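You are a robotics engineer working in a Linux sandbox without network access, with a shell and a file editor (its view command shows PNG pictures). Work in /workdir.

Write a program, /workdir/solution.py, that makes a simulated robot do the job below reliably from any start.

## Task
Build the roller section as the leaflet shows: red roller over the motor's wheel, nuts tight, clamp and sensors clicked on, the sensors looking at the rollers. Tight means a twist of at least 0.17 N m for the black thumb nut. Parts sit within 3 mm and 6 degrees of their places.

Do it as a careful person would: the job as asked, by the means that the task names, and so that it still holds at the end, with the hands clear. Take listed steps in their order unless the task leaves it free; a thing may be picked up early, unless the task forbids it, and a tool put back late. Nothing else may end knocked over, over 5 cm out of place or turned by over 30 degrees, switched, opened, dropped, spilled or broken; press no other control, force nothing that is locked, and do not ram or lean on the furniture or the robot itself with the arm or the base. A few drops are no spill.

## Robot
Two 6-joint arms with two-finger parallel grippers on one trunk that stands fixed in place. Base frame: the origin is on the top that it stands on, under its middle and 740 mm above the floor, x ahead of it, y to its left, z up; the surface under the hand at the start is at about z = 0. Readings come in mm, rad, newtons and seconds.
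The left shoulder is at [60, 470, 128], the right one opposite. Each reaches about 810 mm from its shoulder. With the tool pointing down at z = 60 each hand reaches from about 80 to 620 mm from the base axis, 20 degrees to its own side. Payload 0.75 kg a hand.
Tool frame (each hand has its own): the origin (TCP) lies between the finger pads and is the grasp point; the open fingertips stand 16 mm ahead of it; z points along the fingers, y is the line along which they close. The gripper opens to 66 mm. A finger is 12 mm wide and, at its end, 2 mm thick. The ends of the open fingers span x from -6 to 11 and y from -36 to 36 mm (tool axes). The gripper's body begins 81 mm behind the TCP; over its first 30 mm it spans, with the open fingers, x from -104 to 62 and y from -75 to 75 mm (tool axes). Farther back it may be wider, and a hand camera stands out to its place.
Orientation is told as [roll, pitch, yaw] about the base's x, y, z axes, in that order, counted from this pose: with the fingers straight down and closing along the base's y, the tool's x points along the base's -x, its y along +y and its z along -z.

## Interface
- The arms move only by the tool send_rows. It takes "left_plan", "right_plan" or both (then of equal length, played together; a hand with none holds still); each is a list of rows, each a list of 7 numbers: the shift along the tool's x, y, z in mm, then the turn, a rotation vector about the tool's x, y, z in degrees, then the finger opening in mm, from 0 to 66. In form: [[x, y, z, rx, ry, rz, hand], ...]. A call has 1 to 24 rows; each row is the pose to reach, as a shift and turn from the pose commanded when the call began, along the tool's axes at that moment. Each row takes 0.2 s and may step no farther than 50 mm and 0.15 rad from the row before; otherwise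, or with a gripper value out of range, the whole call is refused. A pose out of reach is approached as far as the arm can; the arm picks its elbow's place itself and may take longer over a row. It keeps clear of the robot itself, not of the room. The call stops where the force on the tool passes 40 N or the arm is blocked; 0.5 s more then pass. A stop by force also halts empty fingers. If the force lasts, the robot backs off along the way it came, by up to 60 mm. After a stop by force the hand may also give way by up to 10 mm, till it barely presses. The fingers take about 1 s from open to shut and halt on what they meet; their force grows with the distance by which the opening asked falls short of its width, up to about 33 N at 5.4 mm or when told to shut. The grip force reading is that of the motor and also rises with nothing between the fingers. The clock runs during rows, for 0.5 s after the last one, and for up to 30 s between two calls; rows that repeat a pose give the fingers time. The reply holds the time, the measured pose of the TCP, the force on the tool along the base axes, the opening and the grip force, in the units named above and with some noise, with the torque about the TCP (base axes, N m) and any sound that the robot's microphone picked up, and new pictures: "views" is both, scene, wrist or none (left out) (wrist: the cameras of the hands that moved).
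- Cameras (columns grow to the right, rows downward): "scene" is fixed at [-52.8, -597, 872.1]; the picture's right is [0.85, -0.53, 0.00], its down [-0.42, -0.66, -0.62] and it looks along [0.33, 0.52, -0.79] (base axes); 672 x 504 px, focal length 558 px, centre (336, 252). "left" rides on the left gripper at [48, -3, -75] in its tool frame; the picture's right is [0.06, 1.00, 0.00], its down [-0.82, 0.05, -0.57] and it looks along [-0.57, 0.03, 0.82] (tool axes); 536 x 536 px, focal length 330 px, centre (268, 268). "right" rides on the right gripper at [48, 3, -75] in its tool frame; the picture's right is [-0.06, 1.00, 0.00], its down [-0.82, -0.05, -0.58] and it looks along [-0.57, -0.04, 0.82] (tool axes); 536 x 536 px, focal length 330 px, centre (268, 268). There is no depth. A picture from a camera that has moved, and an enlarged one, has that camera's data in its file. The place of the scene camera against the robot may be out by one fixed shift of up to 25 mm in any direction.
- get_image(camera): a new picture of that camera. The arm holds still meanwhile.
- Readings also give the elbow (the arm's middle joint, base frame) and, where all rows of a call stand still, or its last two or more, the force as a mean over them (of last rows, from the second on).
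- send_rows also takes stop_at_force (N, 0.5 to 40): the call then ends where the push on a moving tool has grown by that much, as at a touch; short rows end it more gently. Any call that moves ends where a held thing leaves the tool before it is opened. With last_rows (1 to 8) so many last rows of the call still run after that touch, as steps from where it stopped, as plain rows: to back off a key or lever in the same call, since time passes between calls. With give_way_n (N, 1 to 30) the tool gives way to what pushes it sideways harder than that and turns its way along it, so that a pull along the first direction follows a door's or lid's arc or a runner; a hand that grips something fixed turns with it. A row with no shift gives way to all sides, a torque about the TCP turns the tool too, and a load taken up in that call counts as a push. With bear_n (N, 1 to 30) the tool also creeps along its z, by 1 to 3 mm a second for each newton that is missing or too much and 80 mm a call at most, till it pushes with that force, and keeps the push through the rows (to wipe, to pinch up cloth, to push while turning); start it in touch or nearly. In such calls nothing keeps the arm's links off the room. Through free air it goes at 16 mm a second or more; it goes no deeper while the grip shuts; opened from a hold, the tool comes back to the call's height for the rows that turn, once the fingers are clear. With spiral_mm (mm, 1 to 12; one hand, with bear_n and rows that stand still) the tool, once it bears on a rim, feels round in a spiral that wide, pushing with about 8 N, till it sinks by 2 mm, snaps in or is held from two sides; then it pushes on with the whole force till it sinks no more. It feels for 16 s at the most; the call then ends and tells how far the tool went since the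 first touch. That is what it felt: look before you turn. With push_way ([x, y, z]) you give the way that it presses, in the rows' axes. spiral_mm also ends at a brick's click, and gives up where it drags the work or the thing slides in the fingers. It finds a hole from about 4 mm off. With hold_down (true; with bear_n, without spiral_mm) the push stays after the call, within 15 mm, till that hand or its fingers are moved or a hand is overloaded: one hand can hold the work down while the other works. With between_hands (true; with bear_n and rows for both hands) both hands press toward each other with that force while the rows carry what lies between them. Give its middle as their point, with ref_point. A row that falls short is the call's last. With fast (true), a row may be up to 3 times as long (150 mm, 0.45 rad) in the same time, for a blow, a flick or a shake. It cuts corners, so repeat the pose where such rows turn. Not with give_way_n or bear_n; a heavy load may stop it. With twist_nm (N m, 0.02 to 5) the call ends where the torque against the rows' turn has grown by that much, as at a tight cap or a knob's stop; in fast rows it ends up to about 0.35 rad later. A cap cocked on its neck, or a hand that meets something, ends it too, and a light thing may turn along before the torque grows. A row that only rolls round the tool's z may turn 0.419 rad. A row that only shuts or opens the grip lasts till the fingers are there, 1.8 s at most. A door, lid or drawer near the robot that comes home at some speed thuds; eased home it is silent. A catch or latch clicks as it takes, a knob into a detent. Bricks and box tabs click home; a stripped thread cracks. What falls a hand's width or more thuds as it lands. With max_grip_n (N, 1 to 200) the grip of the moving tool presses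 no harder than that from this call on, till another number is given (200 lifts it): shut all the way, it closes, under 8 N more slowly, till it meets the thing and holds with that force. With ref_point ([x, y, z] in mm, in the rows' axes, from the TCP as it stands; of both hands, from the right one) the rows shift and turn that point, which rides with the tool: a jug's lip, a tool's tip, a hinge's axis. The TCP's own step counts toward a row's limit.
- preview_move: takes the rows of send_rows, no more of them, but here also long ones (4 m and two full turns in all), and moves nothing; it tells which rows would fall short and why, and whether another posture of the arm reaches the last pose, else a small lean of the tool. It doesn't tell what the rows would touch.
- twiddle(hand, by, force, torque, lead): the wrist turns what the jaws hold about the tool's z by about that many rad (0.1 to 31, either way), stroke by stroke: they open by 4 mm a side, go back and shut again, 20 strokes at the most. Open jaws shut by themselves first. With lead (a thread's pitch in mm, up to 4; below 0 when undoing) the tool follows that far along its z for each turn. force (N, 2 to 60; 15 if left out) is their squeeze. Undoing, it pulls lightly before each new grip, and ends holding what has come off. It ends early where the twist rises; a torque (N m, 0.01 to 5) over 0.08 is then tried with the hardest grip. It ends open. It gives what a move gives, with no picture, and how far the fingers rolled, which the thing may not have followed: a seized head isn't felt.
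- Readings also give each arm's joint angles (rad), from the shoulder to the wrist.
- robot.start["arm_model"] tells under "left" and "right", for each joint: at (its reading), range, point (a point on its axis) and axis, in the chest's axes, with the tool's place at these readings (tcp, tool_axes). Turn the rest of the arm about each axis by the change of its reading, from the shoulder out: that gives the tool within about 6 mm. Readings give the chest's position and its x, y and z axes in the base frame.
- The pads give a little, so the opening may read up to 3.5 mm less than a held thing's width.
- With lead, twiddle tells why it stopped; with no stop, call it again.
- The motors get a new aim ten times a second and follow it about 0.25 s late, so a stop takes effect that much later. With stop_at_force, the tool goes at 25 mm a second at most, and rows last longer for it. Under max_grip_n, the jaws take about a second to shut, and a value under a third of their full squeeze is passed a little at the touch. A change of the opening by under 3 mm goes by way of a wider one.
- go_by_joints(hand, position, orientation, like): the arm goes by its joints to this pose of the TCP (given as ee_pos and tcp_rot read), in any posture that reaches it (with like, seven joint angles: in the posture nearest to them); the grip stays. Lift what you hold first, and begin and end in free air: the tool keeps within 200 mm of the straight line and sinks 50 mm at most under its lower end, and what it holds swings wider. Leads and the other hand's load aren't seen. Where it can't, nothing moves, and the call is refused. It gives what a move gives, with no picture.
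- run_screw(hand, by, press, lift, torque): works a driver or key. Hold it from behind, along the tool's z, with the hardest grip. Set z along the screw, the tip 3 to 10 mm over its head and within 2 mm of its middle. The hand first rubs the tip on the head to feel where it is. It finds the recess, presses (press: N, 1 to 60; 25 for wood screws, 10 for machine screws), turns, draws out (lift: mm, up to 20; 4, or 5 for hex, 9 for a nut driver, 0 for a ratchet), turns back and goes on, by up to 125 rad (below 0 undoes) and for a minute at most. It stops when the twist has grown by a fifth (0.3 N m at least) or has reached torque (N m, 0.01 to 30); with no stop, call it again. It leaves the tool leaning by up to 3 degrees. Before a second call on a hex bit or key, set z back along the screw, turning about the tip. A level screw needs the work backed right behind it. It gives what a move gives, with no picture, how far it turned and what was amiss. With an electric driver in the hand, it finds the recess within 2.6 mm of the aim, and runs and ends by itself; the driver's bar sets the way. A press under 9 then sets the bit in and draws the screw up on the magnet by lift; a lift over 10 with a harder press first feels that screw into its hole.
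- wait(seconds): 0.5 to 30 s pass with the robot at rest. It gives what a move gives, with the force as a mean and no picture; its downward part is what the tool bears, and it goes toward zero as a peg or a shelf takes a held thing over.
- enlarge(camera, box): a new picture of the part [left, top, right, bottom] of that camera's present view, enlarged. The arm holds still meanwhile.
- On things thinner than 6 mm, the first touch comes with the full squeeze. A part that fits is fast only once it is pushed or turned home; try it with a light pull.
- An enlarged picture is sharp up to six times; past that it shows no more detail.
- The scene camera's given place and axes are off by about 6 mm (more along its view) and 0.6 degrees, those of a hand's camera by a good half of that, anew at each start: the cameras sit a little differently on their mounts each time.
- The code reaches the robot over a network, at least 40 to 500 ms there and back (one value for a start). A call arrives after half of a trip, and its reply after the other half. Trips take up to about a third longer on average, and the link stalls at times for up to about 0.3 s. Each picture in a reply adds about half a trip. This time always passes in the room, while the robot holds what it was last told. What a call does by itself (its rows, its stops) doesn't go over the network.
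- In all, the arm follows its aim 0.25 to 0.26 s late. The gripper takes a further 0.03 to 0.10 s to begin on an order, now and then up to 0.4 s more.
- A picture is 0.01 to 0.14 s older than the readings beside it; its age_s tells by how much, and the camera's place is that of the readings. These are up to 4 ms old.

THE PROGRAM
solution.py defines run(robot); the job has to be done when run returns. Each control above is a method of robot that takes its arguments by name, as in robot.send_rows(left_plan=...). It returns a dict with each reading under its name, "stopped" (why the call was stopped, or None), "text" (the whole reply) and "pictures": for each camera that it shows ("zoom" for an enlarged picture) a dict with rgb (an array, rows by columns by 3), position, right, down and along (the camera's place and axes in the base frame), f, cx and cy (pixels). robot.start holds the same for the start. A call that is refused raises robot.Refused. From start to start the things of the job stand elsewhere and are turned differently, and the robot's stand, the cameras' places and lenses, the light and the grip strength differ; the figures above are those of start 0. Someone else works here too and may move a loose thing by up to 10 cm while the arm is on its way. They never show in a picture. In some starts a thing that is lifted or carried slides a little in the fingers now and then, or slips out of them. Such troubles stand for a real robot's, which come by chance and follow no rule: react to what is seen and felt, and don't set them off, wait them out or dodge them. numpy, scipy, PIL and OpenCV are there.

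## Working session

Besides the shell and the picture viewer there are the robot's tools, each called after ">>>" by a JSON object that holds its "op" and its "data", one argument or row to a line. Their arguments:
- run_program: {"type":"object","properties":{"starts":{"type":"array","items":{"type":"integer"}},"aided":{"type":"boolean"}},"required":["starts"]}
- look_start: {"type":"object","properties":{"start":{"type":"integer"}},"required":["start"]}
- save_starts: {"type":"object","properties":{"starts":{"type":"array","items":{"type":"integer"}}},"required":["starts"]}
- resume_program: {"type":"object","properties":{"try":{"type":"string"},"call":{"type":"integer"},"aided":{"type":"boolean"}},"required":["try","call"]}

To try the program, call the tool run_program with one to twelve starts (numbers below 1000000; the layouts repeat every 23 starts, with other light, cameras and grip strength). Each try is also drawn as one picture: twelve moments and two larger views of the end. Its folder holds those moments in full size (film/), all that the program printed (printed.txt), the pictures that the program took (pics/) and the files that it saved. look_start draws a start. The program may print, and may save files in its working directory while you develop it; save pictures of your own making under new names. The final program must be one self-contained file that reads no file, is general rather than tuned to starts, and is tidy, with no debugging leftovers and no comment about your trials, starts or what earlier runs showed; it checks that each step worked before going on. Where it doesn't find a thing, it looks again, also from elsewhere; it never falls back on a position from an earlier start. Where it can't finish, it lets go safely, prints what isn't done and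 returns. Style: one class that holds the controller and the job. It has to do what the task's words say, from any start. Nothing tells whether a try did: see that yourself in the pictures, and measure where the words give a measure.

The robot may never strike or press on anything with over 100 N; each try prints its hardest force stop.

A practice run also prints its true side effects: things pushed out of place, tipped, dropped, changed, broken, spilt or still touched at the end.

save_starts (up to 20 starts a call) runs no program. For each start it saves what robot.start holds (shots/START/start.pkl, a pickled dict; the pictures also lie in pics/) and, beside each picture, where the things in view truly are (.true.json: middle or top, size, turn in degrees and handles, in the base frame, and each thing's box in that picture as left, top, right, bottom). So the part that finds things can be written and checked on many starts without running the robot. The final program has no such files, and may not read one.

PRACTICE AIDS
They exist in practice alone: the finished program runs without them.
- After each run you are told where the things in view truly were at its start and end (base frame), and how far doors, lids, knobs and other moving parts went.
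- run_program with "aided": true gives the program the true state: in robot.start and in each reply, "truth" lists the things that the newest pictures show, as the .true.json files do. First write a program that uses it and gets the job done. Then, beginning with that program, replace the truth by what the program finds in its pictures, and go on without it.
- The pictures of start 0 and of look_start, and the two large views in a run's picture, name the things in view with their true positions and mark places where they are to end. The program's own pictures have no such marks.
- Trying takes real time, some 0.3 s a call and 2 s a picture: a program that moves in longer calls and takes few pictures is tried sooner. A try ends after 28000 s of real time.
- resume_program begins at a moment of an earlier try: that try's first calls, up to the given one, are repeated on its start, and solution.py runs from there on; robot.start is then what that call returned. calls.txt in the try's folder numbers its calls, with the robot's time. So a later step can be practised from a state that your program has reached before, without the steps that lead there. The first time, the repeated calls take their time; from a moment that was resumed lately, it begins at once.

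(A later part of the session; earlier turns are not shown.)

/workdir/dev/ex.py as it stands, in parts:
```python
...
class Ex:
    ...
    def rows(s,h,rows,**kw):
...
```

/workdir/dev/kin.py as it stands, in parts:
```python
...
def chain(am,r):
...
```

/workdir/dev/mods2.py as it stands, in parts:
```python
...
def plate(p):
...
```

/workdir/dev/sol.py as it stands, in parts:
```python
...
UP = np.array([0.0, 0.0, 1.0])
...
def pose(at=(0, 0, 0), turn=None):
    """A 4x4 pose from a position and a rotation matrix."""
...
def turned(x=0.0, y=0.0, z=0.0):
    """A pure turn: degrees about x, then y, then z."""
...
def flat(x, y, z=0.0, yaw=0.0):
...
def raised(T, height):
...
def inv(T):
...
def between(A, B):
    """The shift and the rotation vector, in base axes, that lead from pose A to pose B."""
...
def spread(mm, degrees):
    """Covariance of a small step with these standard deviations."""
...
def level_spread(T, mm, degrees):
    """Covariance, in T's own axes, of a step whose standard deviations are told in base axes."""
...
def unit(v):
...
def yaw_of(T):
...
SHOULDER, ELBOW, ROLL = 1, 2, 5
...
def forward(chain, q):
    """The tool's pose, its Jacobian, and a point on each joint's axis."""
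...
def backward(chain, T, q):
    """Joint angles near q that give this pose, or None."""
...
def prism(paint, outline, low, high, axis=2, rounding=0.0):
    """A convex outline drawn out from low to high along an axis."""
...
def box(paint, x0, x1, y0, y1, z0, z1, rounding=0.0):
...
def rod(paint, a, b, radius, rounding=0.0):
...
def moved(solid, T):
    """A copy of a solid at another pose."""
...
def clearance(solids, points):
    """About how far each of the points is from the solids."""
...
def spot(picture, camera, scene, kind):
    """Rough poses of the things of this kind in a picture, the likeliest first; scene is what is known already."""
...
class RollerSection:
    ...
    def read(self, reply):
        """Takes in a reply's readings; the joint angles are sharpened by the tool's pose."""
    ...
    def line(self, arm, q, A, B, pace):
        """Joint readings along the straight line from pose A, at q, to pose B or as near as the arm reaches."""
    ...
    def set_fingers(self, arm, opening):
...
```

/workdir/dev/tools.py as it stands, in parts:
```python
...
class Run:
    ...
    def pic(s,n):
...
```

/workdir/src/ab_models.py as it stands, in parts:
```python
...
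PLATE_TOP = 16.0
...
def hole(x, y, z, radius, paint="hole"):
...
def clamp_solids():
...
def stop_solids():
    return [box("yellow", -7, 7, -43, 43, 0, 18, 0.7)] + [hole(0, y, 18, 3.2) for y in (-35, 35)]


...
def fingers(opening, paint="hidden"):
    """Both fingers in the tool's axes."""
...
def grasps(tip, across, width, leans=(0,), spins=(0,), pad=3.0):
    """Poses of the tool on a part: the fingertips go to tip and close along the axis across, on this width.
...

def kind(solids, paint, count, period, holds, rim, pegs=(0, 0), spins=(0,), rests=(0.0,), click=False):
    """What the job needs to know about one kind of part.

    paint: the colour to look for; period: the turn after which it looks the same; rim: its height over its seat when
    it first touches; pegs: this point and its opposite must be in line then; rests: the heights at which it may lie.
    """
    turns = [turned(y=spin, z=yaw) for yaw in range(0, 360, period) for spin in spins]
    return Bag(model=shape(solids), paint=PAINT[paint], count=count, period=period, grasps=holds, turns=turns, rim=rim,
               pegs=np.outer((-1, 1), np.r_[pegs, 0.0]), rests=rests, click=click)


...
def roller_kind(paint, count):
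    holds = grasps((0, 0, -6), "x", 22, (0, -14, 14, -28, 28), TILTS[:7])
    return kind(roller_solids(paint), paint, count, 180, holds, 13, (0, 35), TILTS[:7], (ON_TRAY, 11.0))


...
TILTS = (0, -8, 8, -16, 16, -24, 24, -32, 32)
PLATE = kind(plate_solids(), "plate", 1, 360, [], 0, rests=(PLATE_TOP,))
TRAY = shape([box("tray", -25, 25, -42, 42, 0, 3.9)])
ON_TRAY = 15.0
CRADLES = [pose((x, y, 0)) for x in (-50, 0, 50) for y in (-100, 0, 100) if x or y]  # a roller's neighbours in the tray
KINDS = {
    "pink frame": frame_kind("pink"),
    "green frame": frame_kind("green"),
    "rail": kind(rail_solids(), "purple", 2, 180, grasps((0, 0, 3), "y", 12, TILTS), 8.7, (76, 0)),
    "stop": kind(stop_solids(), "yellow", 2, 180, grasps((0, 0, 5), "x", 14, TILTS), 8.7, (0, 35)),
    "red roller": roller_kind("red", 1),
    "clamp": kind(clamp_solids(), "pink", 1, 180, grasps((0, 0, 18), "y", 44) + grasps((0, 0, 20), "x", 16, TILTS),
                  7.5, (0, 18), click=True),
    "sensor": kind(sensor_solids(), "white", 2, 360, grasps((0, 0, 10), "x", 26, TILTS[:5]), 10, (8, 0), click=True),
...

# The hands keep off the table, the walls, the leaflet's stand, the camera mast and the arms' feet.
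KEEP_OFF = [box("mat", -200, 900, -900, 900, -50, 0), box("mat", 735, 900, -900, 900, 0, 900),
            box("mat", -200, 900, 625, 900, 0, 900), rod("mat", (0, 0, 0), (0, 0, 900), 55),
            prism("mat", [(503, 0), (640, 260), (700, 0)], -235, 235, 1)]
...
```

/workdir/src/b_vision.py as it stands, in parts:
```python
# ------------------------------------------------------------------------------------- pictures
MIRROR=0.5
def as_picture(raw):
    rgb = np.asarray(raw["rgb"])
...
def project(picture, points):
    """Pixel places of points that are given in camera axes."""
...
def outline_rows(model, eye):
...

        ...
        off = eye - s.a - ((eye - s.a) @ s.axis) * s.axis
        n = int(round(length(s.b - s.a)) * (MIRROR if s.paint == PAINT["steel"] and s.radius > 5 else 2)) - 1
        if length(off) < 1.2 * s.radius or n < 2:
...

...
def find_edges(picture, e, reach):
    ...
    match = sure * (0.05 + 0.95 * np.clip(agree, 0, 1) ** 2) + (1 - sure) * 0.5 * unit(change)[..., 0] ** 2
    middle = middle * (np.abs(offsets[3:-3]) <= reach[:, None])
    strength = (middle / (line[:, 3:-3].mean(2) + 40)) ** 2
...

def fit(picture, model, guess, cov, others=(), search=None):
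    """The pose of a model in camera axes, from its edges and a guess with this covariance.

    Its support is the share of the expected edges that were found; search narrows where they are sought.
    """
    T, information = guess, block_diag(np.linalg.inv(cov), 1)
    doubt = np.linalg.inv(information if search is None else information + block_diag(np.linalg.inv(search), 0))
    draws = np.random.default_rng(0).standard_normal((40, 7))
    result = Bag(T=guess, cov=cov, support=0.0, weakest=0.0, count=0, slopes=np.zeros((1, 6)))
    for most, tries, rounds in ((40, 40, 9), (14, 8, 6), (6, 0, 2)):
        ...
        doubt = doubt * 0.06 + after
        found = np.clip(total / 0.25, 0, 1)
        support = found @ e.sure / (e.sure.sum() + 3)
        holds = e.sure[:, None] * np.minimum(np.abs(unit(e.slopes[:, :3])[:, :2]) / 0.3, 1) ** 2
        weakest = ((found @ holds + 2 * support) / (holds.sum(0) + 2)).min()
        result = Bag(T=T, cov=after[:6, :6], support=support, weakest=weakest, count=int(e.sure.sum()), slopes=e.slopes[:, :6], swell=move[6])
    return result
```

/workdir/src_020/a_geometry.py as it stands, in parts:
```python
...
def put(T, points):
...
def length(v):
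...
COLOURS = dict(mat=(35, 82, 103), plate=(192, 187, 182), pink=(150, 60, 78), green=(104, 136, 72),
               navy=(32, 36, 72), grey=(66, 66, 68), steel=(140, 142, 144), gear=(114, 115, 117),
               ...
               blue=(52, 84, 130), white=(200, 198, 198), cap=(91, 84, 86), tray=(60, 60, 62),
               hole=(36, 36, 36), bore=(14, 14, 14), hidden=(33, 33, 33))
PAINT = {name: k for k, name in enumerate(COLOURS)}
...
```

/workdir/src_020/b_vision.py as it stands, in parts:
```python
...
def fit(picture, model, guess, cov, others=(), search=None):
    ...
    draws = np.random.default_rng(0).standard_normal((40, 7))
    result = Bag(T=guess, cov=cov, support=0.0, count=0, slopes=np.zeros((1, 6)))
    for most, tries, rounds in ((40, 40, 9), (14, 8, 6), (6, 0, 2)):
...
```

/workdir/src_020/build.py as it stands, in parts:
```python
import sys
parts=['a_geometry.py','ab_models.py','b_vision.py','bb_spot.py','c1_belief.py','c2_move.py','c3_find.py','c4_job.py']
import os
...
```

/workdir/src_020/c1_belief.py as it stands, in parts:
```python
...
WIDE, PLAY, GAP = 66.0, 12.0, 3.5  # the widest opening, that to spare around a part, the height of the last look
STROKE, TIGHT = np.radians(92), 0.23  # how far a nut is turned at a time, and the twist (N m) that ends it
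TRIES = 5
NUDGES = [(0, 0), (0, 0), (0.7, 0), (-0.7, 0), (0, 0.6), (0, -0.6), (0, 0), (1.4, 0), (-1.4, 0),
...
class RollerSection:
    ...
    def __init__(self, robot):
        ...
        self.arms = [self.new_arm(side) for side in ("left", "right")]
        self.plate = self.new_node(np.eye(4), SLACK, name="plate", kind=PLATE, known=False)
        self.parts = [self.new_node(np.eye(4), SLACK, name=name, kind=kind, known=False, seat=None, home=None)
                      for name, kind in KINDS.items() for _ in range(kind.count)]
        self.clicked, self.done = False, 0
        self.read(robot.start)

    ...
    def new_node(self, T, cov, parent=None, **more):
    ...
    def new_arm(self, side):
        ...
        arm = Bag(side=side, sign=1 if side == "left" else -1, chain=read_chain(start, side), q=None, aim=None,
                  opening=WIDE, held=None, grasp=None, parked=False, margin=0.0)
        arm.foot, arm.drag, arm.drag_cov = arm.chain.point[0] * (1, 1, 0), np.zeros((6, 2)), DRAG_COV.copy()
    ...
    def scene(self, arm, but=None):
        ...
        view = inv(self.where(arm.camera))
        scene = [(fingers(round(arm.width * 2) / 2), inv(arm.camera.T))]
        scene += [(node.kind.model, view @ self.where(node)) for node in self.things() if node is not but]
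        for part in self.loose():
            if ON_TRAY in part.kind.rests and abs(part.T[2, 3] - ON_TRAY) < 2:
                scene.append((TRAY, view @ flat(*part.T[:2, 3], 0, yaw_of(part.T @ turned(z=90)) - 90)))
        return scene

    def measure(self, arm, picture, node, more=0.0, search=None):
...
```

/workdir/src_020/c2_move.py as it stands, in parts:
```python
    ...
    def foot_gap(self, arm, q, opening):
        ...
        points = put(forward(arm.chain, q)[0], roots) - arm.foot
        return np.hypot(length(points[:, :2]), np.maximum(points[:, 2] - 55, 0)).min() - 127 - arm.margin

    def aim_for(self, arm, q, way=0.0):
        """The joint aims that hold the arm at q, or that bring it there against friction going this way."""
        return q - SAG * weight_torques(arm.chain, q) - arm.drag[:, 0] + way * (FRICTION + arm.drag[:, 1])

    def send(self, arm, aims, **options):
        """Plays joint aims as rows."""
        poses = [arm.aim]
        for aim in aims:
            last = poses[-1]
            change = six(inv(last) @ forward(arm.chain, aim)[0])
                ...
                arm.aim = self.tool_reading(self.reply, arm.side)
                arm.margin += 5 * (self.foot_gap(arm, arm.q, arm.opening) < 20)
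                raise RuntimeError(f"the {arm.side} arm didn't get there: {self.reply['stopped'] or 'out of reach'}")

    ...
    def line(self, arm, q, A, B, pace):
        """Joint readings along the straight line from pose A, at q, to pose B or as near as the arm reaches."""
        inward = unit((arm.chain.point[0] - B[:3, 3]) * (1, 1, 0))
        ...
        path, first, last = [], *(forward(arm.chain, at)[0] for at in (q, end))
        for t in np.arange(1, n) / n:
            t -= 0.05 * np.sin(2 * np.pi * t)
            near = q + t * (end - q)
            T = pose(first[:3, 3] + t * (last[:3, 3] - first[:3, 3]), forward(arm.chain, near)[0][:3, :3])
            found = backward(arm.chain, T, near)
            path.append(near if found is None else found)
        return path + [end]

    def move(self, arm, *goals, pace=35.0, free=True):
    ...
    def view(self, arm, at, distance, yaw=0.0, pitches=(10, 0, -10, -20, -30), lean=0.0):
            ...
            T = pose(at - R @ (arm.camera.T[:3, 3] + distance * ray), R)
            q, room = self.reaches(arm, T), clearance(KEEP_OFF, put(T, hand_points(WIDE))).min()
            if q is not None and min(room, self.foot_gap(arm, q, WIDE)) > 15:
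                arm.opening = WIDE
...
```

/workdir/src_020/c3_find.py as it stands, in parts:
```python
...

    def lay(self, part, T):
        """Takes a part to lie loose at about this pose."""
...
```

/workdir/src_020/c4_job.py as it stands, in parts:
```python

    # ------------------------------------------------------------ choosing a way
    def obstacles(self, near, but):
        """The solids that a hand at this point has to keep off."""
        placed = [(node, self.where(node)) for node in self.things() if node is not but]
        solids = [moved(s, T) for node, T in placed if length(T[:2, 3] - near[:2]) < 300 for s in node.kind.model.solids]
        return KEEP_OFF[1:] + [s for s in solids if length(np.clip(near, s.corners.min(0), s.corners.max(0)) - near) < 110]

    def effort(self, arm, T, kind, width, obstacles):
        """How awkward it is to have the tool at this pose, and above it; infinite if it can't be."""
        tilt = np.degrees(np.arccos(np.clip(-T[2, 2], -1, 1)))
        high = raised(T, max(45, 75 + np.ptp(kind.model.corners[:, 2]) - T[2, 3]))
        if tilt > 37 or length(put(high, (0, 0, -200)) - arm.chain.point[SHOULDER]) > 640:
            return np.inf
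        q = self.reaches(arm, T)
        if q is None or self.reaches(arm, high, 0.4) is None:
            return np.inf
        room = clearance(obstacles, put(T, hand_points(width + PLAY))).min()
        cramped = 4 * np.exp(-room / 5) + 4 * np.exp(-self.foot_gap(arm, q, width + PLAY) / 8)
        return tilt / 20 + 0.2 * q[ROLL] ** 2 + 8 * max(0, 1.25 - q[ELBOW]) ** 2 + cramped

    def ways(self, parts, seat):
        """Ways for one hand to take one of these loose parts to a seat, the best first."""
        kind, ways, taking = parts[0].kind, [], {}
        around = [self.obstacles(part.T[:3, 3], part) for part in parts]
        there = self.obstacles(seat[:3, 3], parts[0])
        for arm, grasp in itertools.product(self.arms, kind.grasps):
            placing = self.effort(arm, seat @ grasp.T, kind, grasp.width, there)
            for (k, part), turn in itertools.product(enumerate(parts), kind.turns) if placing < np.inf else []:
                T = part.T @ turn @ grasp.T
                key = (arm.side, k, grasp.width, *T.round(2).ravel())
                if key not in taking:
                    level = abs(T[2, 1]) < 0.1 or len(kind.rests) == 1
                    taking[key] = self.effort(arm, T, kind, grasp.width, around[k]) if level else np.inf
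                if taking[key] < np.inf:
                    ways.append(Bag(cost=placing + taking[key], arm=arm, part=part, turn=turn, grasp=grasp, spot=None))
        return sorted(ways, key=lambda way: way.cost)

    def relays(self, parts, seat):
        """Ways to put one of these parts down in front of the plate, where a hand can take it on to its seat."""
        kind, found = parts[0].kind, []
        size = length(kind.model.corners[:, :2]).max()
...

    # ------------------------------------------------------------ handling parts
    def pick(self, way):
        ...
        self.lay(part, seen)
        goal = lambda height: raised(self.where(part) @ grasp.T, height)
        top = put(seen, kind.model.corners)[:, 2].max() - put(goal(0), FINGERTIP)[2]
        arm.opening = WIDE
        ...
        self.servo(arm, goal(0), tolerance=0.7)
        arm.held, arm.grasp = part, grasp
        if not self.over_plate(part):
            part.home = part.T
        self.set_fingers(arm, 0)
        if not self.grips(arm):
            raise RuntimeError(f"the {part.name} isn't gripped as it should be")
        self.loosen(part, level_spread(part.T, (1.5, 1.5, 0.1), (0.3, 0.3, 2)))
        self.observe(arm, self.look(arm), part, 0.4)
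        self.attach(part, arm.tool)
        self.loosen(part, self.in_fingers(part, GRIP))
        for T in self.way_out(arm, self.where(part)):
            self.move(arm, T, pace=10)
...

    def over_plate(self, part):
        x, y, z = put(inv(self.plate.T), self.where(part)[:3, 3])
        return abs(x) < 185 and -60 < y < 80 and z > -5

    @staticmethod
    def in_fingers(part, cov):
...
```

View /tmp/a.png

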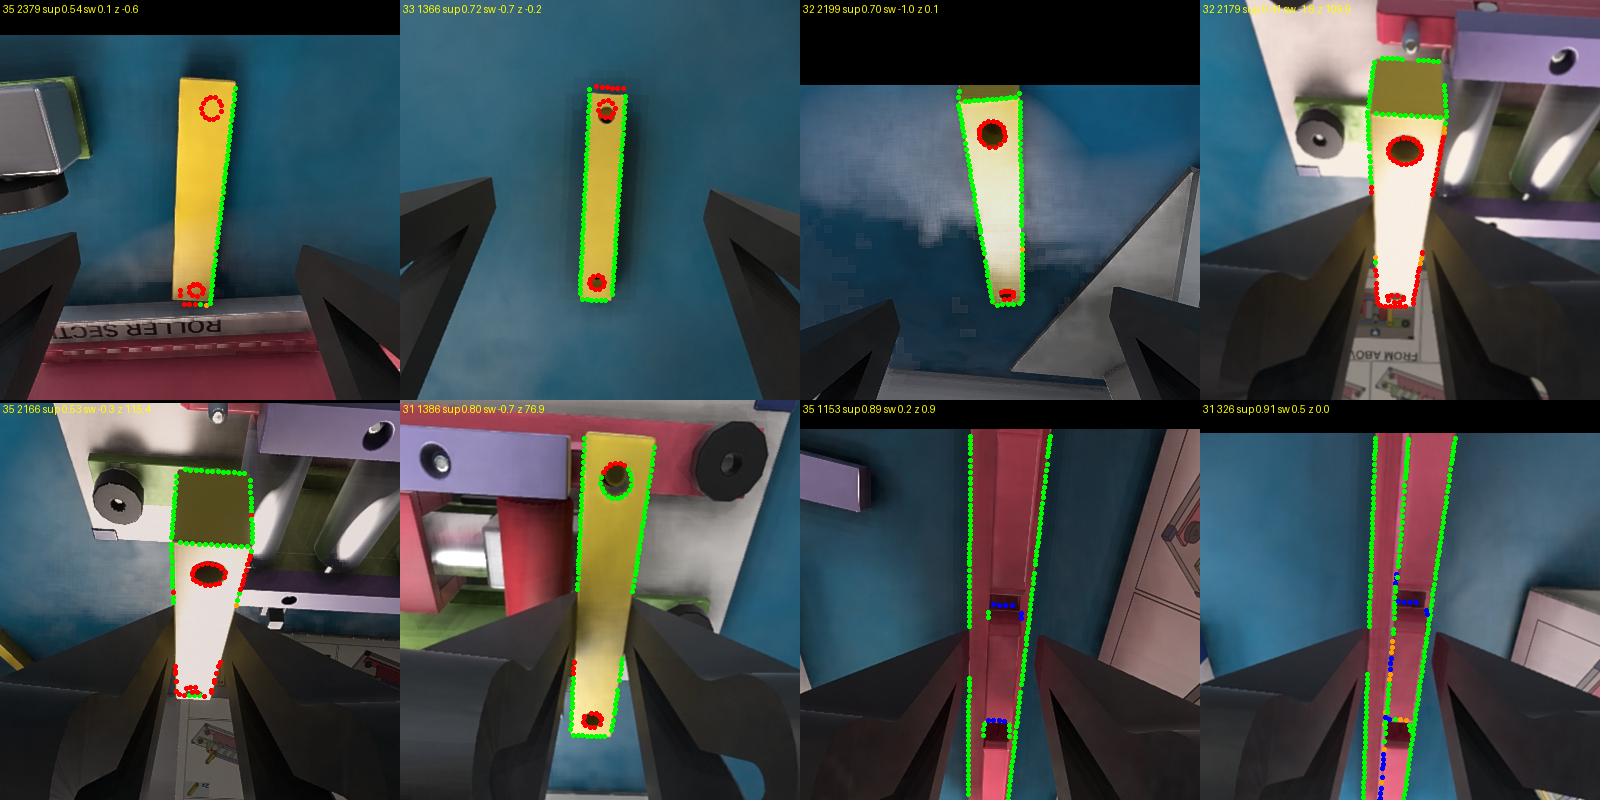

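```bash
cd /workdir/src && cat > /workdir/dev/ed.py <<'E'
def sub(f,a,b):
    f='/workdir/src/'+f; t=open(f).read(); assert t.count(a)==1,(f,a,t.count(a)); open(f,'w').write(t.replace(a,b))
E
PYTHONPATH=/workdir/dev python - <<'E'
from ed import sub
sub('b_vision.py','MIRROR=0.5\n','')
sub('b_vision.py','(MIRROR if s.paint == PAINT["steel"] and s.radius > 5 else 2)','(1 if s.paint == PAINT["steel"] and s.radius > 5 else 2)')
sub('a_geometry.py','hole=(36, 36, 36), bore=(14, 14, 14), hidden','hole=(36, 36, 36), bore=(14, 14, 14), olive=(56, 48, 16), hidden')
sub('ab_models.py','[hole(0, y, 18, 3.2) for y','[hole(0, y, 18, 3.2, "olive") for y')
sub('b_vision.py','''    middle = middle * (np.abs''','''    glare, vivid = line.min(2) > 200, length(TINT[:, 1:, None].swapaxes(1, 2)) > 0.2
    match = np.maximum(match, 0.4 * (glare[:, 1:-5] & vivid[e.before] | glare[:, 5:-1] & vivid[e.after]))
    middle = middle * (np.abs''')
sub('b_vision.py','''        result = Bag(T=T, cov=after[:6, :6], support=support, weakest=weakest,''','''        result = Bag(T=T, cov=after[:6, :6], support=0.7 * support + 0.3 * weakest, weakest=weakest,''')
E
python build.py; cd ../dev; python -c "
from tools import *
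print({k:round(float(length(t[1:])),2) for k,t in zip(COLOURS,TINT)})
r=Run('020_start31'); p=r.pic(1386); m=[m for m in r.meas if m['n'][0]==1386 and m['name']=='stop'][0]
for y in (-35,35):
  for d in (-2,0,2):
    u,v=project(p,put(m['T'],(0,y+d,18))).astype(int); print(p.rgb[v,u],end=' ')
print(p.rgb[tuple(project(p,put(m['T'],(0,20,18))).astype(int)[::-1])])
"; python t64.py /tmp/r2.pkl;  python t65.py /tmp/r2.pkl | sed 's/np.float64//g' | cut -c1-135 | grep -v "^\["
```

```text
{'mat': 0.65, 'plate': 0.03, 'pink': 0.59, 'green': 0.39, 'navy': 0.49, 'grey': 0.02, 'steel': 0.02, 'gear': 0.02, 'black': 0.0, 'red': 0.71, 'purple': 0.21, 'yellow': 0.69, 'blue': 0.55, 'white': 0.01, 'cap': 0.05, 'tray': 0.02, 'hole': 0.0, 'bore': 0.0, 'olive': 0.67, 'hidden': 0.0}
[45 40 15] [46 41  9] [65 58 44] [40 32  3] [46 37  5] [52 41  3] [232 212 141]
3070
pink frame
   true far  old n  11 0.87 0.87 0.87 0.91 0.95 0.95 | sup  0.81 0.81 0.82 0.87 0.92 0.93 | weak  0.67 0.67 0.70 0.78 0.87 0.91
   true near old n  10 0.89 0.90 0.91 0.95 0.96 0.96 | sup  0.73 0.74 0.75 0.92 0.94 0.94 | weak  0.36 0.37 0.40 0.82 0.89 0.92
   false     old n   0  | sup   | weak  
   held      old n  31 0.82 0.82 0.86 0.92 0.94 0.97 | sup  0.80 0.80 0.81 0.87 0.91 0.97 | weak  0.68 0.69 0.70 0.75 0.83 0.96
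green frame
   true far  old n  12 0.73 0.77 0.90 0.95 0.97 0.97 | sup  0.85 0.86 0.90 0.94 0.96 0.97 | weak  0.74 0.76 0.82 0.90 0.95 0.98
   true near old n  13 0.94 0.94 0.95 0.96 0.97 0.97 | sup  0.88 0.89 0.90 0.95 0.97 0.97 | weak  0.72 0.74 0.79 0.91 0.98 0.98
   false     old n   0  | sup   | weak  
   held      old n  22 0.87 0.88 0.91 0.93 0.95 0.96 | sup  0.83 0.83 0.85 0.88 0.94 0.95 | weak  0.63 0.63 0.70 0.79 0.90 0.94
rail
   true far  old n  26 0.42 0.48 0.70 0.90 0.94 0.96 | sup  0.54 0.55 0.69 0.85 0.91 0.94 | weak  0.51 0.53 0.57 0.73 0.87 0.91
   true near old n  29 0.80 0.85 0.90 0.96 0.98 0.98 | sup  0.89 0.89 0.90 0.95 0.98 0.99 | weak  0.72 0.73 0.77 0.89 1.00 1.00
   false     old n   4 0.17 0.17 0.20 0.31 0.74 0.92 | sup  0.14 0.15 0.17 0.26 0.60 0.75 | weak  0.07 0.08 0.09 0.18 0.31 0.35
   held      old n 120 0.74 0.80 0.85 0.89 0.98 0.98 | sup  0.63 0.64 0.65 0.69 0.98 0.99 | weak  0.12 0.13 0.15 0.20 0.99 1.00
stop
   true far  old n  22 0.51 0.58 0.67 0.76 0.81 0.83 | sup  0.64 0.68 0.76 0.85 0.93 0.95 | weak  0.60 0.60 0.64 0.81 0.93 0.95
   true near old n  43 0.56 0.64 0.80 0.86 0.90 0.91 | sup  0.66 0.70 0.88 0.94 0.97 0.98 | weak  0.49 0.63 0.81 0.92 0.97 1.00
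   false     old n   2 0.61 0.61 0.63 0.69 0.76 0.77 | sup  0.26 0.27 0.31 0.53 0.76 0.81 | weak  0.14 0.15 0.20 0.44 0.68 0.74
   held      old n  56 0.41 0.45 0.51 0.83 0.90 0.91 | sup  0.65 0.66 0.74 0.89 0.95 0.96 | weak  0.58 0.59 0.66 0.85 0.93 0.95
red roller
   true far  old n   8 0.76 0.76 0.76 0.78 0.84 0.86 | sup  0.73 0.73 0.75 0.79 0.83 0.83 | weak  0.69 0.70 0.73 0.77 0.81 0.85
   true near old n  29 0.73 0.73 0.79 0.89 0.93 0.94 | sup  0.67 0.71 0.75 0.88 0.93 0.95 | weak  0.51 0.57 0.72 0.86 0.93 0.97
   false     old n   8 0.18 0.19 0.21 0.36 0.57 0.77 | sup  0.18 0.19 0.20 0.25 0.55 0.78 | weak  0.12 0.12 0.13 0.25 0.57 0.79
   held      old n  32 0.75 0.81 0.87 0.91 0.94 0.95 | sup  0.76 0.79 0.85 0.90 0.93 0.95 | weak  0.78 0.80 0.86 0.89 0.93 0.96
clamp
   true far  old n  11 0.78 0.78 0.81 0.91 0.93 0.94 | sup  0.80 0.80 0.82 0.93 0.95 0.95 | weak  0.83 0.83 0.84 0.98 0.99 0.99
   true near old n   9 0.90 0.91 0.94 0.96 0.97 0.97 | sup  0.91 0.92 0.95 0.97 0.98 0.98 | weak  0.94 0.94 0.97 1.00 1.00 1.00
   false     old n  17 0.17 0.18 0.19 0.27 0.41 0.89 | sup  0.15 0.17 0.20 0.25 0.35 0.92 | weak  0.06 0.06 0.09 0.22 0.35 0.99
   held      old n  21 0.87 0.87 0.89 0.94 0.96 0.96 | sup  0.83 0.84 0.85 0.96 0.97 0.97 | weak  0.71 0.72 0.77 0.99 1.00 1.00
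sensor
   true far  old n   0  | sup   | weak  
   true near old n   0  | sup   | weak  
   false     old n  23 0.67 0.67 0.72 0.78 0.86 0.87 | sup  0.60 0.63 0.70 0.79 0.87 0.87 | weak  0.56 0.60 0.69 0.81 0.89 0.90
   held      old n  53 0.68 0.72 0.80 0.85 0.90 0.91 | sup  0.67 0.72 0.79 0.84 0.89 0.91 | weak  0.67 0.73 0.77 0.83 0.88 0.92
motor
   true far  old n  12 0.84 0.84 0.84 0.87 0.90 0.92 | sup  0.82 0.82 0.83 0.89 0.92 0.94 | weak  0.78 0.79 0.81 0.91 0.94 0.95
   true near old n  37 0.33 0.36 0.41 0.80 0.88 0.94 | sup  0.31 0.32 0.33 0.85 0.95 0.98 | weak  0.25 0.25 0.29 0.85 0.96 0.99
   false     old n  18 0.19 0.19 0.22 0.32 0.76 0.85 | sup  0.19 0.19 0.22 0.27 0.91 0.93 | weak  0.06 0.06 0.07 0.12 0.92 0.92
   held      old n 119 0.62 0.71 0.73 0.78 0.88 0.91 | sup  0.33 0.49 0.61 0.73 0.81 0.94 | weak  0.33 0.45 0.58 0.72 0.81 0.95
steel roller
   true far  old n 349 0.18 0.23 0.27 0.41 0.75 0.93 | sup  0.10 0.14 0.17 0.38 0.74 0.92 | weak  0.02 0.07 0.12 0.37 0.75 0.95
   true near old n 104 0.26 0.32 0.48 0.73 0.88 0.93 | sup  0.13 0.25 0.47 0.68 0.84 0.93 | weak  0.02 0.18 0.42 0.65 0.80 0.94
   false     old n 100 0.15 0.16 0.20 0.32 0.44 0.63 | sup  0.08 0.09 0.13 0.24 0.39 0.47 | weak  0.03 0.04 0.07 0.21 0.38 0.53
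   held      old n  93 0.31 0.39 0.58 0.75 0.86 0.92 | sup  0.21 0.28 0.36 0.75 0.86 0.91 | weak  0.12 0.21 0.35 0.75 0.86 0.93
nut
   true far  old n  11 0.72 0.72 0.75 0.83 0.88 0.88 | sup  0.75 0.76 0.78 0.86 0.91 0.91 | weak  0.82 0.82 0.83 0.93 0.99 0.99
   true near old n   3 0.74 0.74 0.74 0.74 0.78 0.79 | sup  0.76 0.76 0.76 0.77 0.79 0.80 | weak  0.81 0.81 0.81 0.82 0.83 0.83
   false     old n  30 0.75 0.77 0.79 0.85 0.88 0.89 | sup  0.76 0.79 0.83 0.89 0.91 0.92 | weak  0.80 0.85 0.89 0.96 0.99 0.99
   held      old n  78 0.62 0.66 0.68 0.74 0.90 0.94 | sup  0.63 0.67 0.69 0.74 0.92 0.95 | weak  0.65 0.67 0.70 0.76 0.95 0.99
```

```bash
cd /workdir/src && PYTHONPATH=/workdir/dev python - <<'E'
from ed import sub
# ---- vision tidy
sub('b_vision.py','''        found = np.clip(total / 0.25, 0, 1)
        support = found @ e.sure / (e.sure.sum() + 3)
        holds = e.sure[:, None] * np.minimum(np.abs(unit(e.slopes[:, :3])[:, :2]) / 0.3, 1) ** 2
        weakest = ((found @ holds + 2 * support) / (holds.sum(0) + 2)).min()
        result = Bag(T=T, cov=after[:6, :6], support=0.7 * support + 0.3 * weakest, weakest=weakest, count=int(e.sure.sum()), slopes=e.slopes[:, :6], swell=move[6])
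''','''        result = Bag(T=T, cov=after[:6, :6], support=support(e, total), count=e.sure.sum(), slopes=e.slopes[:, :6])
''')
sub('b_vision.py','support=0.0, weakest=0.0, count=0,','support=0.0, count=0,')
sub('b_vision.py','''def fit(picture, model, guess, cov, others=(), search=None):
    """The pose of a model in camera axes, from its edges and a guess with this covariance.

    Its support is the share of the expected edges that were found; search narrows where they are sought.
    """
''','''def support(e, matches):
    """The share of the expected edges that were found. The few that fix a long part lengthwise count extra."""
    found = np.minimum(matches / 0.25, 1)
    share = found @ e.sure / (e.sure.sum() + 3)
    holds = e.sure[:, None] * np.minimum(np.abs(unit(e.slopes[:, :3])[:, :2]) / 0.3, 1) ** 2
    return 0.7 * share + 0.3 * ((found @ holds + 2 * share) / (holds.sum(0) + 2)).min()


def fit(picture, model, guess, cov, others=(), search=None):
    """The pose of a model in camera axes, from its edges and a guess with this covariance, which search narrows."""
''')
sub('b_vision.py','length(TINT[:, 1:, None].swapaxes(1, 2)) > 0.2','length(TINT[:, None, 1:]) > 0.2')
# ---- models
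sub('ab_models.py','''def kind(solids, paint, count, period, holds, rim, pegs=(0, 0), spins=(0,), rests=(0.0,), click=False):
    """What the job needs to know about one kind of part.

    paint: the colour to look for; period: the turn after which it looks the same; rim: its height over its seat when
    it first touches; pegs: this point and its opposite must be in line then; rests: the heights at which it may lie.
    """''','''def kind(solids, paint, count, period, holds, rim, pegs=(0, 0), spins=(0,), rests=(0.0,), click=False):
    """What the job needs to know about one kind of part.

    paint: the colour to look for; period: the turn after which it looks the same; rim: its height over its seat when
    it first touches; pegs: this point and its opposite must be in line then; rests: the heights at which it may lie.
    The open fingers may come down off centre by one of the asides; they can roll a roller away from a neighbour.
    """''')
sub('ab_models.py','''               pegs=np.outer((-1, 1), np.r_[pegs, 0.0]), rests=rests, click=click)''',
'''               pegs=np.outer((-1, 1), np.r_[pegs, 0.0]), rests=rests, click=click,
               asides=(0, 4.5, -4.5) + (9.5, -9.5) * (len(spins) > 1))''')
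sub('ab_models.py','grasps((0, 0, -6), "x", 22,','grasps((0, 0, -7.5), "x", 22,')
sub('ab_models.py','''    "clamp": kind(clamp_solids(), "pink", 1, 180, grasps((0, 0, 18), "y", 44) + grasps((0, 0, 20), "x", 16, TILTS),
                  7.5, (0, 18), click=True),''','''    "clamp": kind(clamp_solids(), "pink", 1, 180,
                  grasps((0, 0, 18), "y", 44, TILTS) + grasps((0, 0, 20), "x", 16, TILTS), 7.5, (0, 18), click=True),''')
t=open('ab_models.py').read(); i=t.index('# The hands keep off')
open('ab_models.py','w').write(t[:i]+'''# The hands keep off the back wall, its window sill, the side wall and the leaflet's stand, whose y counts from the
# plate's, and off the camera mast and the arms' feet.
SIDE_WALL = 585.0
ROOM = [box("mat", 733, 900, -900, 900, 0, 900), box("mat", 700, 900, -900, 900, 165, 900),
        box("mat", -200, 900, SIDE_WALL, 900, 0, 900), prism("mat", [(505, 0), (645, 270), (700, 0)], -215, 215, 1)]
STANDS = [rod("mat", (0, 0, 0), (0, 0, 900), 55)]
STANDS += [rod("mat", (60, y, 0), (60, y, top), radius) for y in (-470, 470) for top, radius in ((50, 105), (150, 65))]


@functools.cache
def hand_points(opening):
    """Points on the outside of the gripper, in the tool's axes."""
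    finger = [(x, s * (opening / 2 + y), z) for s in (-1, 1) for z in np.linspace(16, -50, 9)
              for x in (7.8 + 0.23 * (16 - z), 3, -2.1 - 0.33 * (16 - z)) for y in (0.5, 2 + 0.36 * (16 - z))]
    body = [(x, y, z) for x in (-104, -78, -52, -25, 25, 62) for y in range(-75, 76, 25) for z in (-78, -115, -150)
            if min(abs(x), abs(y)) < 30]
    return np.array(finger + body)


''')
# ---- belief
sub('c1_belief.py','''        self.plate = self.new_node(np.eye(4), SLACK, name="plate", kind=PLATE, known=False)
        self.parts = [self.new_node(np.eye(4), SLACK, name=name, kind=kind, known=False, seat=None, home=None)
                      for name, kind in KINDS.items() for _ in range(kind.count)]
        self.clicked, self.done = False, 0
''','''        self.plate = self.new_node(np.eye(4), SLACK, name="plate", kind=PLATE, known=False)
        self.parts = [self.new_node(np.eye(4), SLACK, name=name, kind=kind, known=False, astray=False, seat=None)
                      for name, kind in KINDS.items() for _ in range(kind.count)]
        self.clicked, self.mishaps, self.done = False, [], 0
''')
sub('c1_belief.py','parked=False, margin=0.0)','parked=False)')
sub('c1_belief.py','''STROKE, TIGHT = np.radians(92), 0.23  # how far a nut is turned at a time, and the twist (N m) that ends it''',
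'''STROKE, TIGHT = np.radians(92), 0.23  # how far a nut is turned at a time, and the twist (N m) that it has to take''')
sub('c1_belief.py','TRIES = 5','TRIES = 7')
# ---- move
sub('c2_move.py','.min() - 127 - arm.margin\n','''.min() - 127

    def wall_gap(self, arm, q):
        """How far the top of the upper arm, which leans back for a near pose, is from the side wall."""
        _, J, points = forward(arm.chain, q)
        top = points[SHOULDER, 1] + 300 * np.sin(q[SHOULDER]) * np.cross(J[3:, SHOULDER], UP)[1]
        return self.plate.T[1, 3] + SIDE_WALL - 30 - top

    def keep_off(self):
        return [moved(s, flat(0, self.plate.T[1, 3])) for s in ROOM] + STANDS
''')
sub('c2_move.py','''                arm.margin += 5 * (self.foot_gap(arm, arm.q, arm.opening) < 20)
''','')
sub('c2_move.py','''        """Joint readings along the straight line from pose A, at q, to pose B or as near as the arm reaches."""''',
'''        """Joint readings along the straight line from pose A, at q, to pose B, as near as reach and wall allow."""''')
sub('c2_move.py','''        for t in np.arange(1, n) / n:
            t -= 0.05 * np.sin(2 * np.pi * t)
            near = q + t * (end - q)
            T = pose(first[:3, 3] + t * (last[:3, 3] - first[:3, 3]), forward(arm.chain, near)[0][:3, :3])
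            found = backward(arm.chain, T, near)
            path.append(near if found is None else found)
        return path + [end]
''','''        for t in np.arange(1, n + 1) / n:
            t -= 0.05 * np.sin(2 * np.pi * t)
            near = q + t * (end - q)
            T = pose(first[:3, 3] + t * (last[:3, 3] - first[:3, 3]), forward(arm.chain, near)[0][:3, :3])
            outward = unit((T[:3, 3] - arm.foot) * (1, 1, 0))
            tries = (backward(arm.chain, pose(outward * wide) @ T, near) for wide in range(0, 150, 3))
            path.append(next((at for at in tries if at is not None and self.wall_gap(arm, at) > 0), near))
        return path
''')
sub('c2_move.py','''            q, room = self.reaches(arm, T), clearance(KEEP_OFF, put(T, hand_points(WIDE))).min()
            if q is not None and min(room, self.foot_gap(arm, q, WIDE)) > 15:''','''            q, hand = self.reaches(arm, T), put(T, hand_points(WIDE))
            room = min(clearance(self.keep_off(), hand).min(), hand[:, 2].min())
            if q is not None and min(room, self.foot_gap(arm, q, WIDE), self.wall_gap(arm, q)) > 15:''')
E
cat > /tmp/new_find.py <<'E'
    def lay(self, part, T):
        """Takes a part to lie loose at about this pose. One that has gone astray may lie on something, and askew."""
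        along = np.hypot(4, np.ptp(part.kind.model.corners, axis=0)[:2] / 20)
        cov = spread((10, 10, 4), (5, 5, 12)) if part.astray else spread((*along, 0.3), (0.2, 0.2, 5))
        self.restart(part, None, T, cov)
        part.known = True

    def in_sight(self, arm, picture, part):
        T = self.relative(part, arm.camera)[0]
        return in_sight(picture, part.kind.model, T, self.scene(arm, part))

    def taken(self, kind, T):
        """Whether a part of this kind at this pose would be where a known one is."""
        points = put(T, kind.model.rows[::10, :3])
        return any((clearance(part.kind.model.solids, put(inv(self.where(part)), points)) < 3).mean() > 0.25
                   for part in self.parts if part.known)

    def over_plate(self, T):
        x, y, z = put(inv(self.plate.T), T[:3, 3])
        return abs(x) < 185 and -60 < y < 80 and z > -5

    def hunches(self, part):
        """Where a part may lie that its colour doesn't give away: on the tray, or on the plate where it was lost."""
        guesses = []
        if part.name == "steel roller":
            guesses += [flat(*red.T[:2, 3], ON_TRAY, yaw_of(red.T)) @ T for red in self.loose("red roller") for T in CRADLES]
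        if part.astray:
            below = flat(*part.T[:2, 3], PLATE_TOP + part.kind.rests[-1], yaw_of(part.T))
            around = [flat(x, y) @ below for x in range(-40, 41, 20) for y in range(-40, 41, 20)]
            guesses += [T for T in [part.T] + around if self.over_plate(T)]
        return guesses

    def try_out(self, arm, picture, part, T):
        """How well a picture bears out that a part lies at about this pose, and the pose that fits best."""
        trial = Bag(**vars(part))
        self.lay(trial, T)
        if self.taken(part.kind, T) or self.in_sight(arm, picture, trial) < 0.75:
            return 0.0, T
        found = self.measure(arm, picture, trial)
        seen = self.where(arm.camera) @ found.T
        return found.support * (found.count > 8), seen if part.astray else flat(*seen[:2, 3], T[2, 3], yaw_of(seen))

    def notice(self, arm, picture, names):
        """Adds the parts of these kinds that a picture shows and that aren't known yet."""
        for name in names:
            missing = [part for part in self.parts if part.name == name and not part.known]
            missing.sort(key=lambda part: part.astray)
            if missing:
                guesses = spot(picture, self.where(arm.camera), self.scene(arm), KINDS[name]) + self.hunches(missing[-1])
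                fits = [self.try_out(arm, picture, missing[-1], T) for T in guesses]
                for support, T in sorted(fits, key=lambda found: -found[0]):
                    if missing and support > 0.62 and not self.taken(KINDS[name], T):
                        self.lay(missing.pop(), T)

    def review(self, arm, picture):
        """Forgets the loose parts that a picture should show from near by but doesn't, and looks for them."""
        for part in self.loose():
            if self.relative(part, arm.camera)[0][2, 3] < 230 and self.in_sight(arm, picture, part) > 0.75:
                self.lay(part, part.T)
                part.known = self.observe(arm, picture, part, 0.48)
        self.notice(arm, picture, KINDS)

    def face(self, arm, picture, part):
        """Of the two ways round that a part may lie, takes the one that the picture bears out better."""
        lies, supports = [part.T, part.T @ turned(z=180)], []
        for T in lies:
            self.lay(part, T)
            supports.append(self.measure(arm, picture, part).support)
        self.lay(part, lies[np.argmax(supports)])

    def search(self, names, places):
        """Looks at one place after the other, until all parts of these kinds are known."""
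        for x, y, yaw in places:
            if all(part.known for part in self.parts if part.name in names):
                break
            arm = self.arms[int(y < 0)]
            if self.view(arm, np.array([x, y, 0.0]), 320, -arm.sign * yaw):
                picture = self.look(arm)
                self.observe(arm, picture, self.plate, 0.75)
                self.notice(arm, picture, names)

    def survey(self):
        for sign in (-1, 1):
            self.search(KINDS, [(x, sign * y, yaw) for x, y, yaw in PLACES[:4]])
        self.search(KINDS, [(x, sign * y, yaw) for sign in (1, -1) for x, y, yaw in PLACES[4:]])

E
python - <<'E'
t=open('/workdir/src/c3_find.py').read(); i=t.index('    def lay(self')
open('/workdir/src/c3_find.py','w').write(t[:i]+open('/tmp/new_find.py').read())
E
```

```text
(no output)
```

```bash
cd /workdir/src && PYTHONPATH=/workdir/dev python - <<'E'
from ed import sub
sub('c1_belief.py','''        scene = [(fingers(round(arm.width * 2) / 2), inv(arm.camera.T))]
        scene += [(node.kind.model, view @ self.where(node)) for node in self.things() if node is not but]
        for part in self.loose():
            if ON_TRAY in part.kind.rests and abs(part.T[2, 3] - ON_TRAY) < 2:
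                scene.append((TRAY, view @ flat(*part.T[:2, 3], 0, yaw_of(part.T @ turned(z=90)) - 90)))
        return scene
''','''        others = [node for node in self.things() if node is not but]
        scene = [(fingers(round(arm.width * 2) / 2), inv(arm.camera.T))]
        scene += [(node.kind.model, view @ self.where(node)) for node in others]
        for node in others + [but]:
            if node and node.parent is None and ON_TRAY in node.kind.rests and -2 < node.T[2, 3] - ON_TRAY < 6:
                scene.append((TRAY, view @ flat(*node.T[:2, 3], 0, yaw_of(node.T @ turned(z=90)) - 90)))
        return scene
''')
sub('c3_find.py','''        along = np.hypot(4, np.ptp(part.kind.model.corners, axis=0)[:2] / 20)
        cov = spread((10, 10, 4), (5, 5, 12)) if part.astray else spread((*along, 0.3), (0.2, 0.2, 5))
        self.restart(part, None, T, cov)
''','''        along = np.hypot(4 + 6 * part.astray, np.ptp(part.kind.model.corners, axis=0)[:2] / 20)
        up, turn = (4, (5, 5, 12)) if part.astray else (0.3 + np.ptp(part.kind.rests) / 3, (0.2, 0.2, 5))
        self.restart(part, None, T, spread((*along, up), turn))
''')
t=open('c4_job.py').read(); i=t.index('    # ------------------------------------------------------------ handling parts')
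open('c4_job.py','w').write('''    # ------------------------------------------------------------ choosing a way
    def obstacles(self, near, but):
        """The solids that a hand at this point has to keep off."""
        placed = [(node, self.where(node)) for node in self.things() if node is not but]
        solids = [moved(s, T) for node, T in placed if length(T[:2, 3] - near[:2]) < 350 for s in node.kind.model.solids]
        solids += self.keep_off()
        return [s for s in solids if length(np.clip(near, s.corners.min(0), s.corners.max(0))[:2] - near[:2]) < 170]

    def strain(self, arm, T, kind, width):
        """How awkward it is for an arm to have the tool at this pose, and above it; infinite if it can't be."""
        tilt = np.degrees(np.arccos(np.clip(-T[2, 2], -1, 1)))
        high = raised(T, max(45, 75 + np.ptp(kind.model.corners[:, 2]) - T[2, 3]))
        if tilt > 37 or length(put(high, (0, 0, -200)) - arm.chain.point[SHOULDER]) > 640:
            return np.inf
        q = self.reaches(arm, T)
        above = None if q is None else self.reaches(arm, high, 0.4)
        if above is None:
            return np.inf
        gaps = (self.foot_gap(arm, q, width + PLAY), self.wall_gap(arm, 0.6 * q + 0.4 * above),
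                clearance(self.keep_off(), put(high, hand_points(WIDE))).min())
        failed = [between(T, F) for side, F in self.mishaps if side == arm.side]
        failed = sum(4 * np.exp(-(length(off[3:]) / 0.3) ** 2) for off in failed if length(off[:2]) < 45)
        return tilt / 20 + 0.2 * q[ROLL] ** 2 + 8 * max(0, 1.25 - q[ELBOW]) ** 2 + sum(map(cramp, gaps)) + failed

    def effort(self, arm, T, kind, width, obstacles, asides=(0,)):
        """The strain of a pose together with its lack of room, for the best of these shifts of the open fingers."""
        strain, options = self.strain(arm, T, kind, width), [(np.inf, 0)]
        for aside in asides if strain < np.inf else ():
            room = clearance(obstacles, put(T, hand_points(width + PLAY) + (0, aside, 0))).min()
            options.append((strain + cramp(1.6 * room) + abs(aside) / 3, aside))
            if room > 3:
                break
        return min(options)

    def takes(self, parts):
        """The ways to grip these loose parts."""
        found = []
        for part in parts:
            kind, obstacles, efforts = part.kind, self.obstacles(part.T[:3, 3], part), {}
            for arm, grasp, turn in itertools.product(self.arms, kind.grasps, kind.turns):
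                T = part.T @ turn @ grasp.T
                key = (arm.side, grasp.width, *T.round(2).ravel())
                if abs(T[2, 1] - part.T[2, :3] @ turned(z=yaw_of(turn))[:3, :3] @ grasp.across) > 0.1:
                    continue
                if key not in efforts:
                    efforts[key] = self.effort(arm, T, kind, grasp.width, obstacles, kind.asides)
                cost, aside = efforts[key]
                if cost < np.inf:
                    found.append(Bag(cost=cost, arm=arm, part=part, turn=turn, grasp=grasp, aside=aside))
        return found

    def best_way(self, takes, seat):
        """Of these ways to grip, the best one for taking the part on to a seat, or None."""
        efforts, best = {}, None
        obstacles = takes and self.obstacles(seat[:3, 3], takes[0].part)
        for take in sorted(takes, key=lambda take: take.cost):
            if best and take.cost > best.cost:
                break
            key, grasp = (take.arm.side, id(take.grasp)), take.grasp
            if key not in efforts:
                efforts[key] = self.effort(take.arm, seat @ grasp.T, take.part.kind, grasp.width, obstacles)[0]
            if take.cost + efforts[key] < (best.cost if best else np.inf):
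                best = Bag(**vars(take) | dict(cost=take.cost + efforts[key], spot=None))
        return best

    def relays(self, takes, seat):
        """Ways to put a part down in front of the plate, where a hand can take it on to its seat."""
        kind, found = takes[0].part.kind, []
        size = length(kind.model.corners[:, :2]).max()
        spots = [np.array([x, y, 8.0]) for y in (0, 30, -30, 60, -60) for x in (165, 135, 195)]
        room = lambda at: min(35, clearance(self.obstacles(at, None), at[None])[0] - size)
        for at in sorted(spots, key=lambda at: -room(at)):
            for yaw in range(-90, -90 + kind.period, 30):
                spot = flat(*at[:2], kind.rests[-1], yaw)
                if clearance(self.obstacles(at, None), put(spot, kind.model.rows[::10, :3])).min() > 10:
                    way = self.best_way(takes, spot)
                    onward = way and self.best_way(self.takes([Bag(kind=kind, T=spot)]), seat)
                    if onward:
                        way.cost, way.spot = way.cost + onward.cost + 4, spot
                        found.append(way)
            if found:
                break
        return found

    def choose(self, parts, seat):
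        takes = self.takes(parts)
        ways = [way for way in [self.best_way(takes, seat)] if way]
        if takes and (not ways or ways[0].cost > 8):
            ways += self.relays(takes, seat)
        if not ways:
            raise RuntimeError(f"the {parts[0].name} is out of reach")
        return min(ways, key=lambda way: way.cost)

'''+t[i:])
sub('c4_job.py','''                key = (arm.side, grasp.width, *T.round(2).ravel())
                if abs(T[2, 1] - part.T[2, :3] @ turned(z=yaw_of(turn))[:3, :3] @ grasp.across) > 0.1:
                    continue
''','''                if abs((turn @ grasp.T)[2, 1]) > 0.01:
                    continue
                key = (arm.side, grasp.width, *T.round(2).ravel())
''')
sub('ab_models.py','''@functools.cache
def hand_points''','''def cramp(gap):
    """What it costs to come this near to something."""
    return 4 * np.exp(-gap / 8) if gap > -3 else np.inf


@functools.cache
def hand_points''')
# ---- pick
sub('c4_job.py','''        goal = lambda height: raised(self.where(part) @ grasp.T, height)
        top =''','''        goal = lambda height: raised(self.where(part) @ grasp.T @ pose((0, way.aside, 0)), height)
        top =''')
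sub('c4_job.py','''        arm.held, arm.grasp = part, grasp
        if not self.over_plate(part):
            part.home = part.T
        self.set_fingers(arm, 0)
        if not self.grips(arm):
            raise RuntimeError(f"the {part.name} isn't gripped as it should be")
        self.loosen(part, level_spread(part.T, (1.5, 1.5, 0.1), (0.3, 0.3, 2)))
        self.observe(arm, self.look(arm), part, 0.4)
        self.attach(part, arm.tool)
''','''        arm.held, arm.grasp = part, grasp
        self.set_fingers(arm, 0)
        if not self.grips(arm):
            raise RuntimeError(f"the {part.name} isn't gripped as it should be")
        tool = self.where(arm.tool)
        part.T = pose(tool[:3, 1] * (tool[:3, 1] @ (tool - part.T)[:3, 3])) @ part.T
        self.loosen(part, level_spread(part.T, (1.2, 1.2, 0.1), (0.3, 0.3, 2)))
        self.observe(arm, self.look(arm), part, 0.4)
        self.attach(part, arm.tool)
        part.astray = False
''')
sub('c4_job.py','''    def over_plate(self, part):
        x, y, z = put(inv(self.plate.T), self.where(part)[:3, 3])
        return abs(x) < 185 and -60 < y < 80 and z > -5

''','')
E
grep -n "home\|over_plate" c*.py
```

```text
c3_find.py:51:    def over_plate(self, T):
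c3_find.py:63:            guesses += [T for T in [part.T] + around if self.over_plate(T)]
c4_job.py:201:                if part.name == "nut" or self.push_home(arm, goal(0), guides, heights):
c4_job.py:217:    def push_home(self, arm, goal, guides, heights):
c4_job.py:290:            way = self.choose([part for part in self.loose(name) if self.over_plate(part)] or self.loose(name), seat)
c4_job.py:308:                self.set_down(arm, part.home)
```

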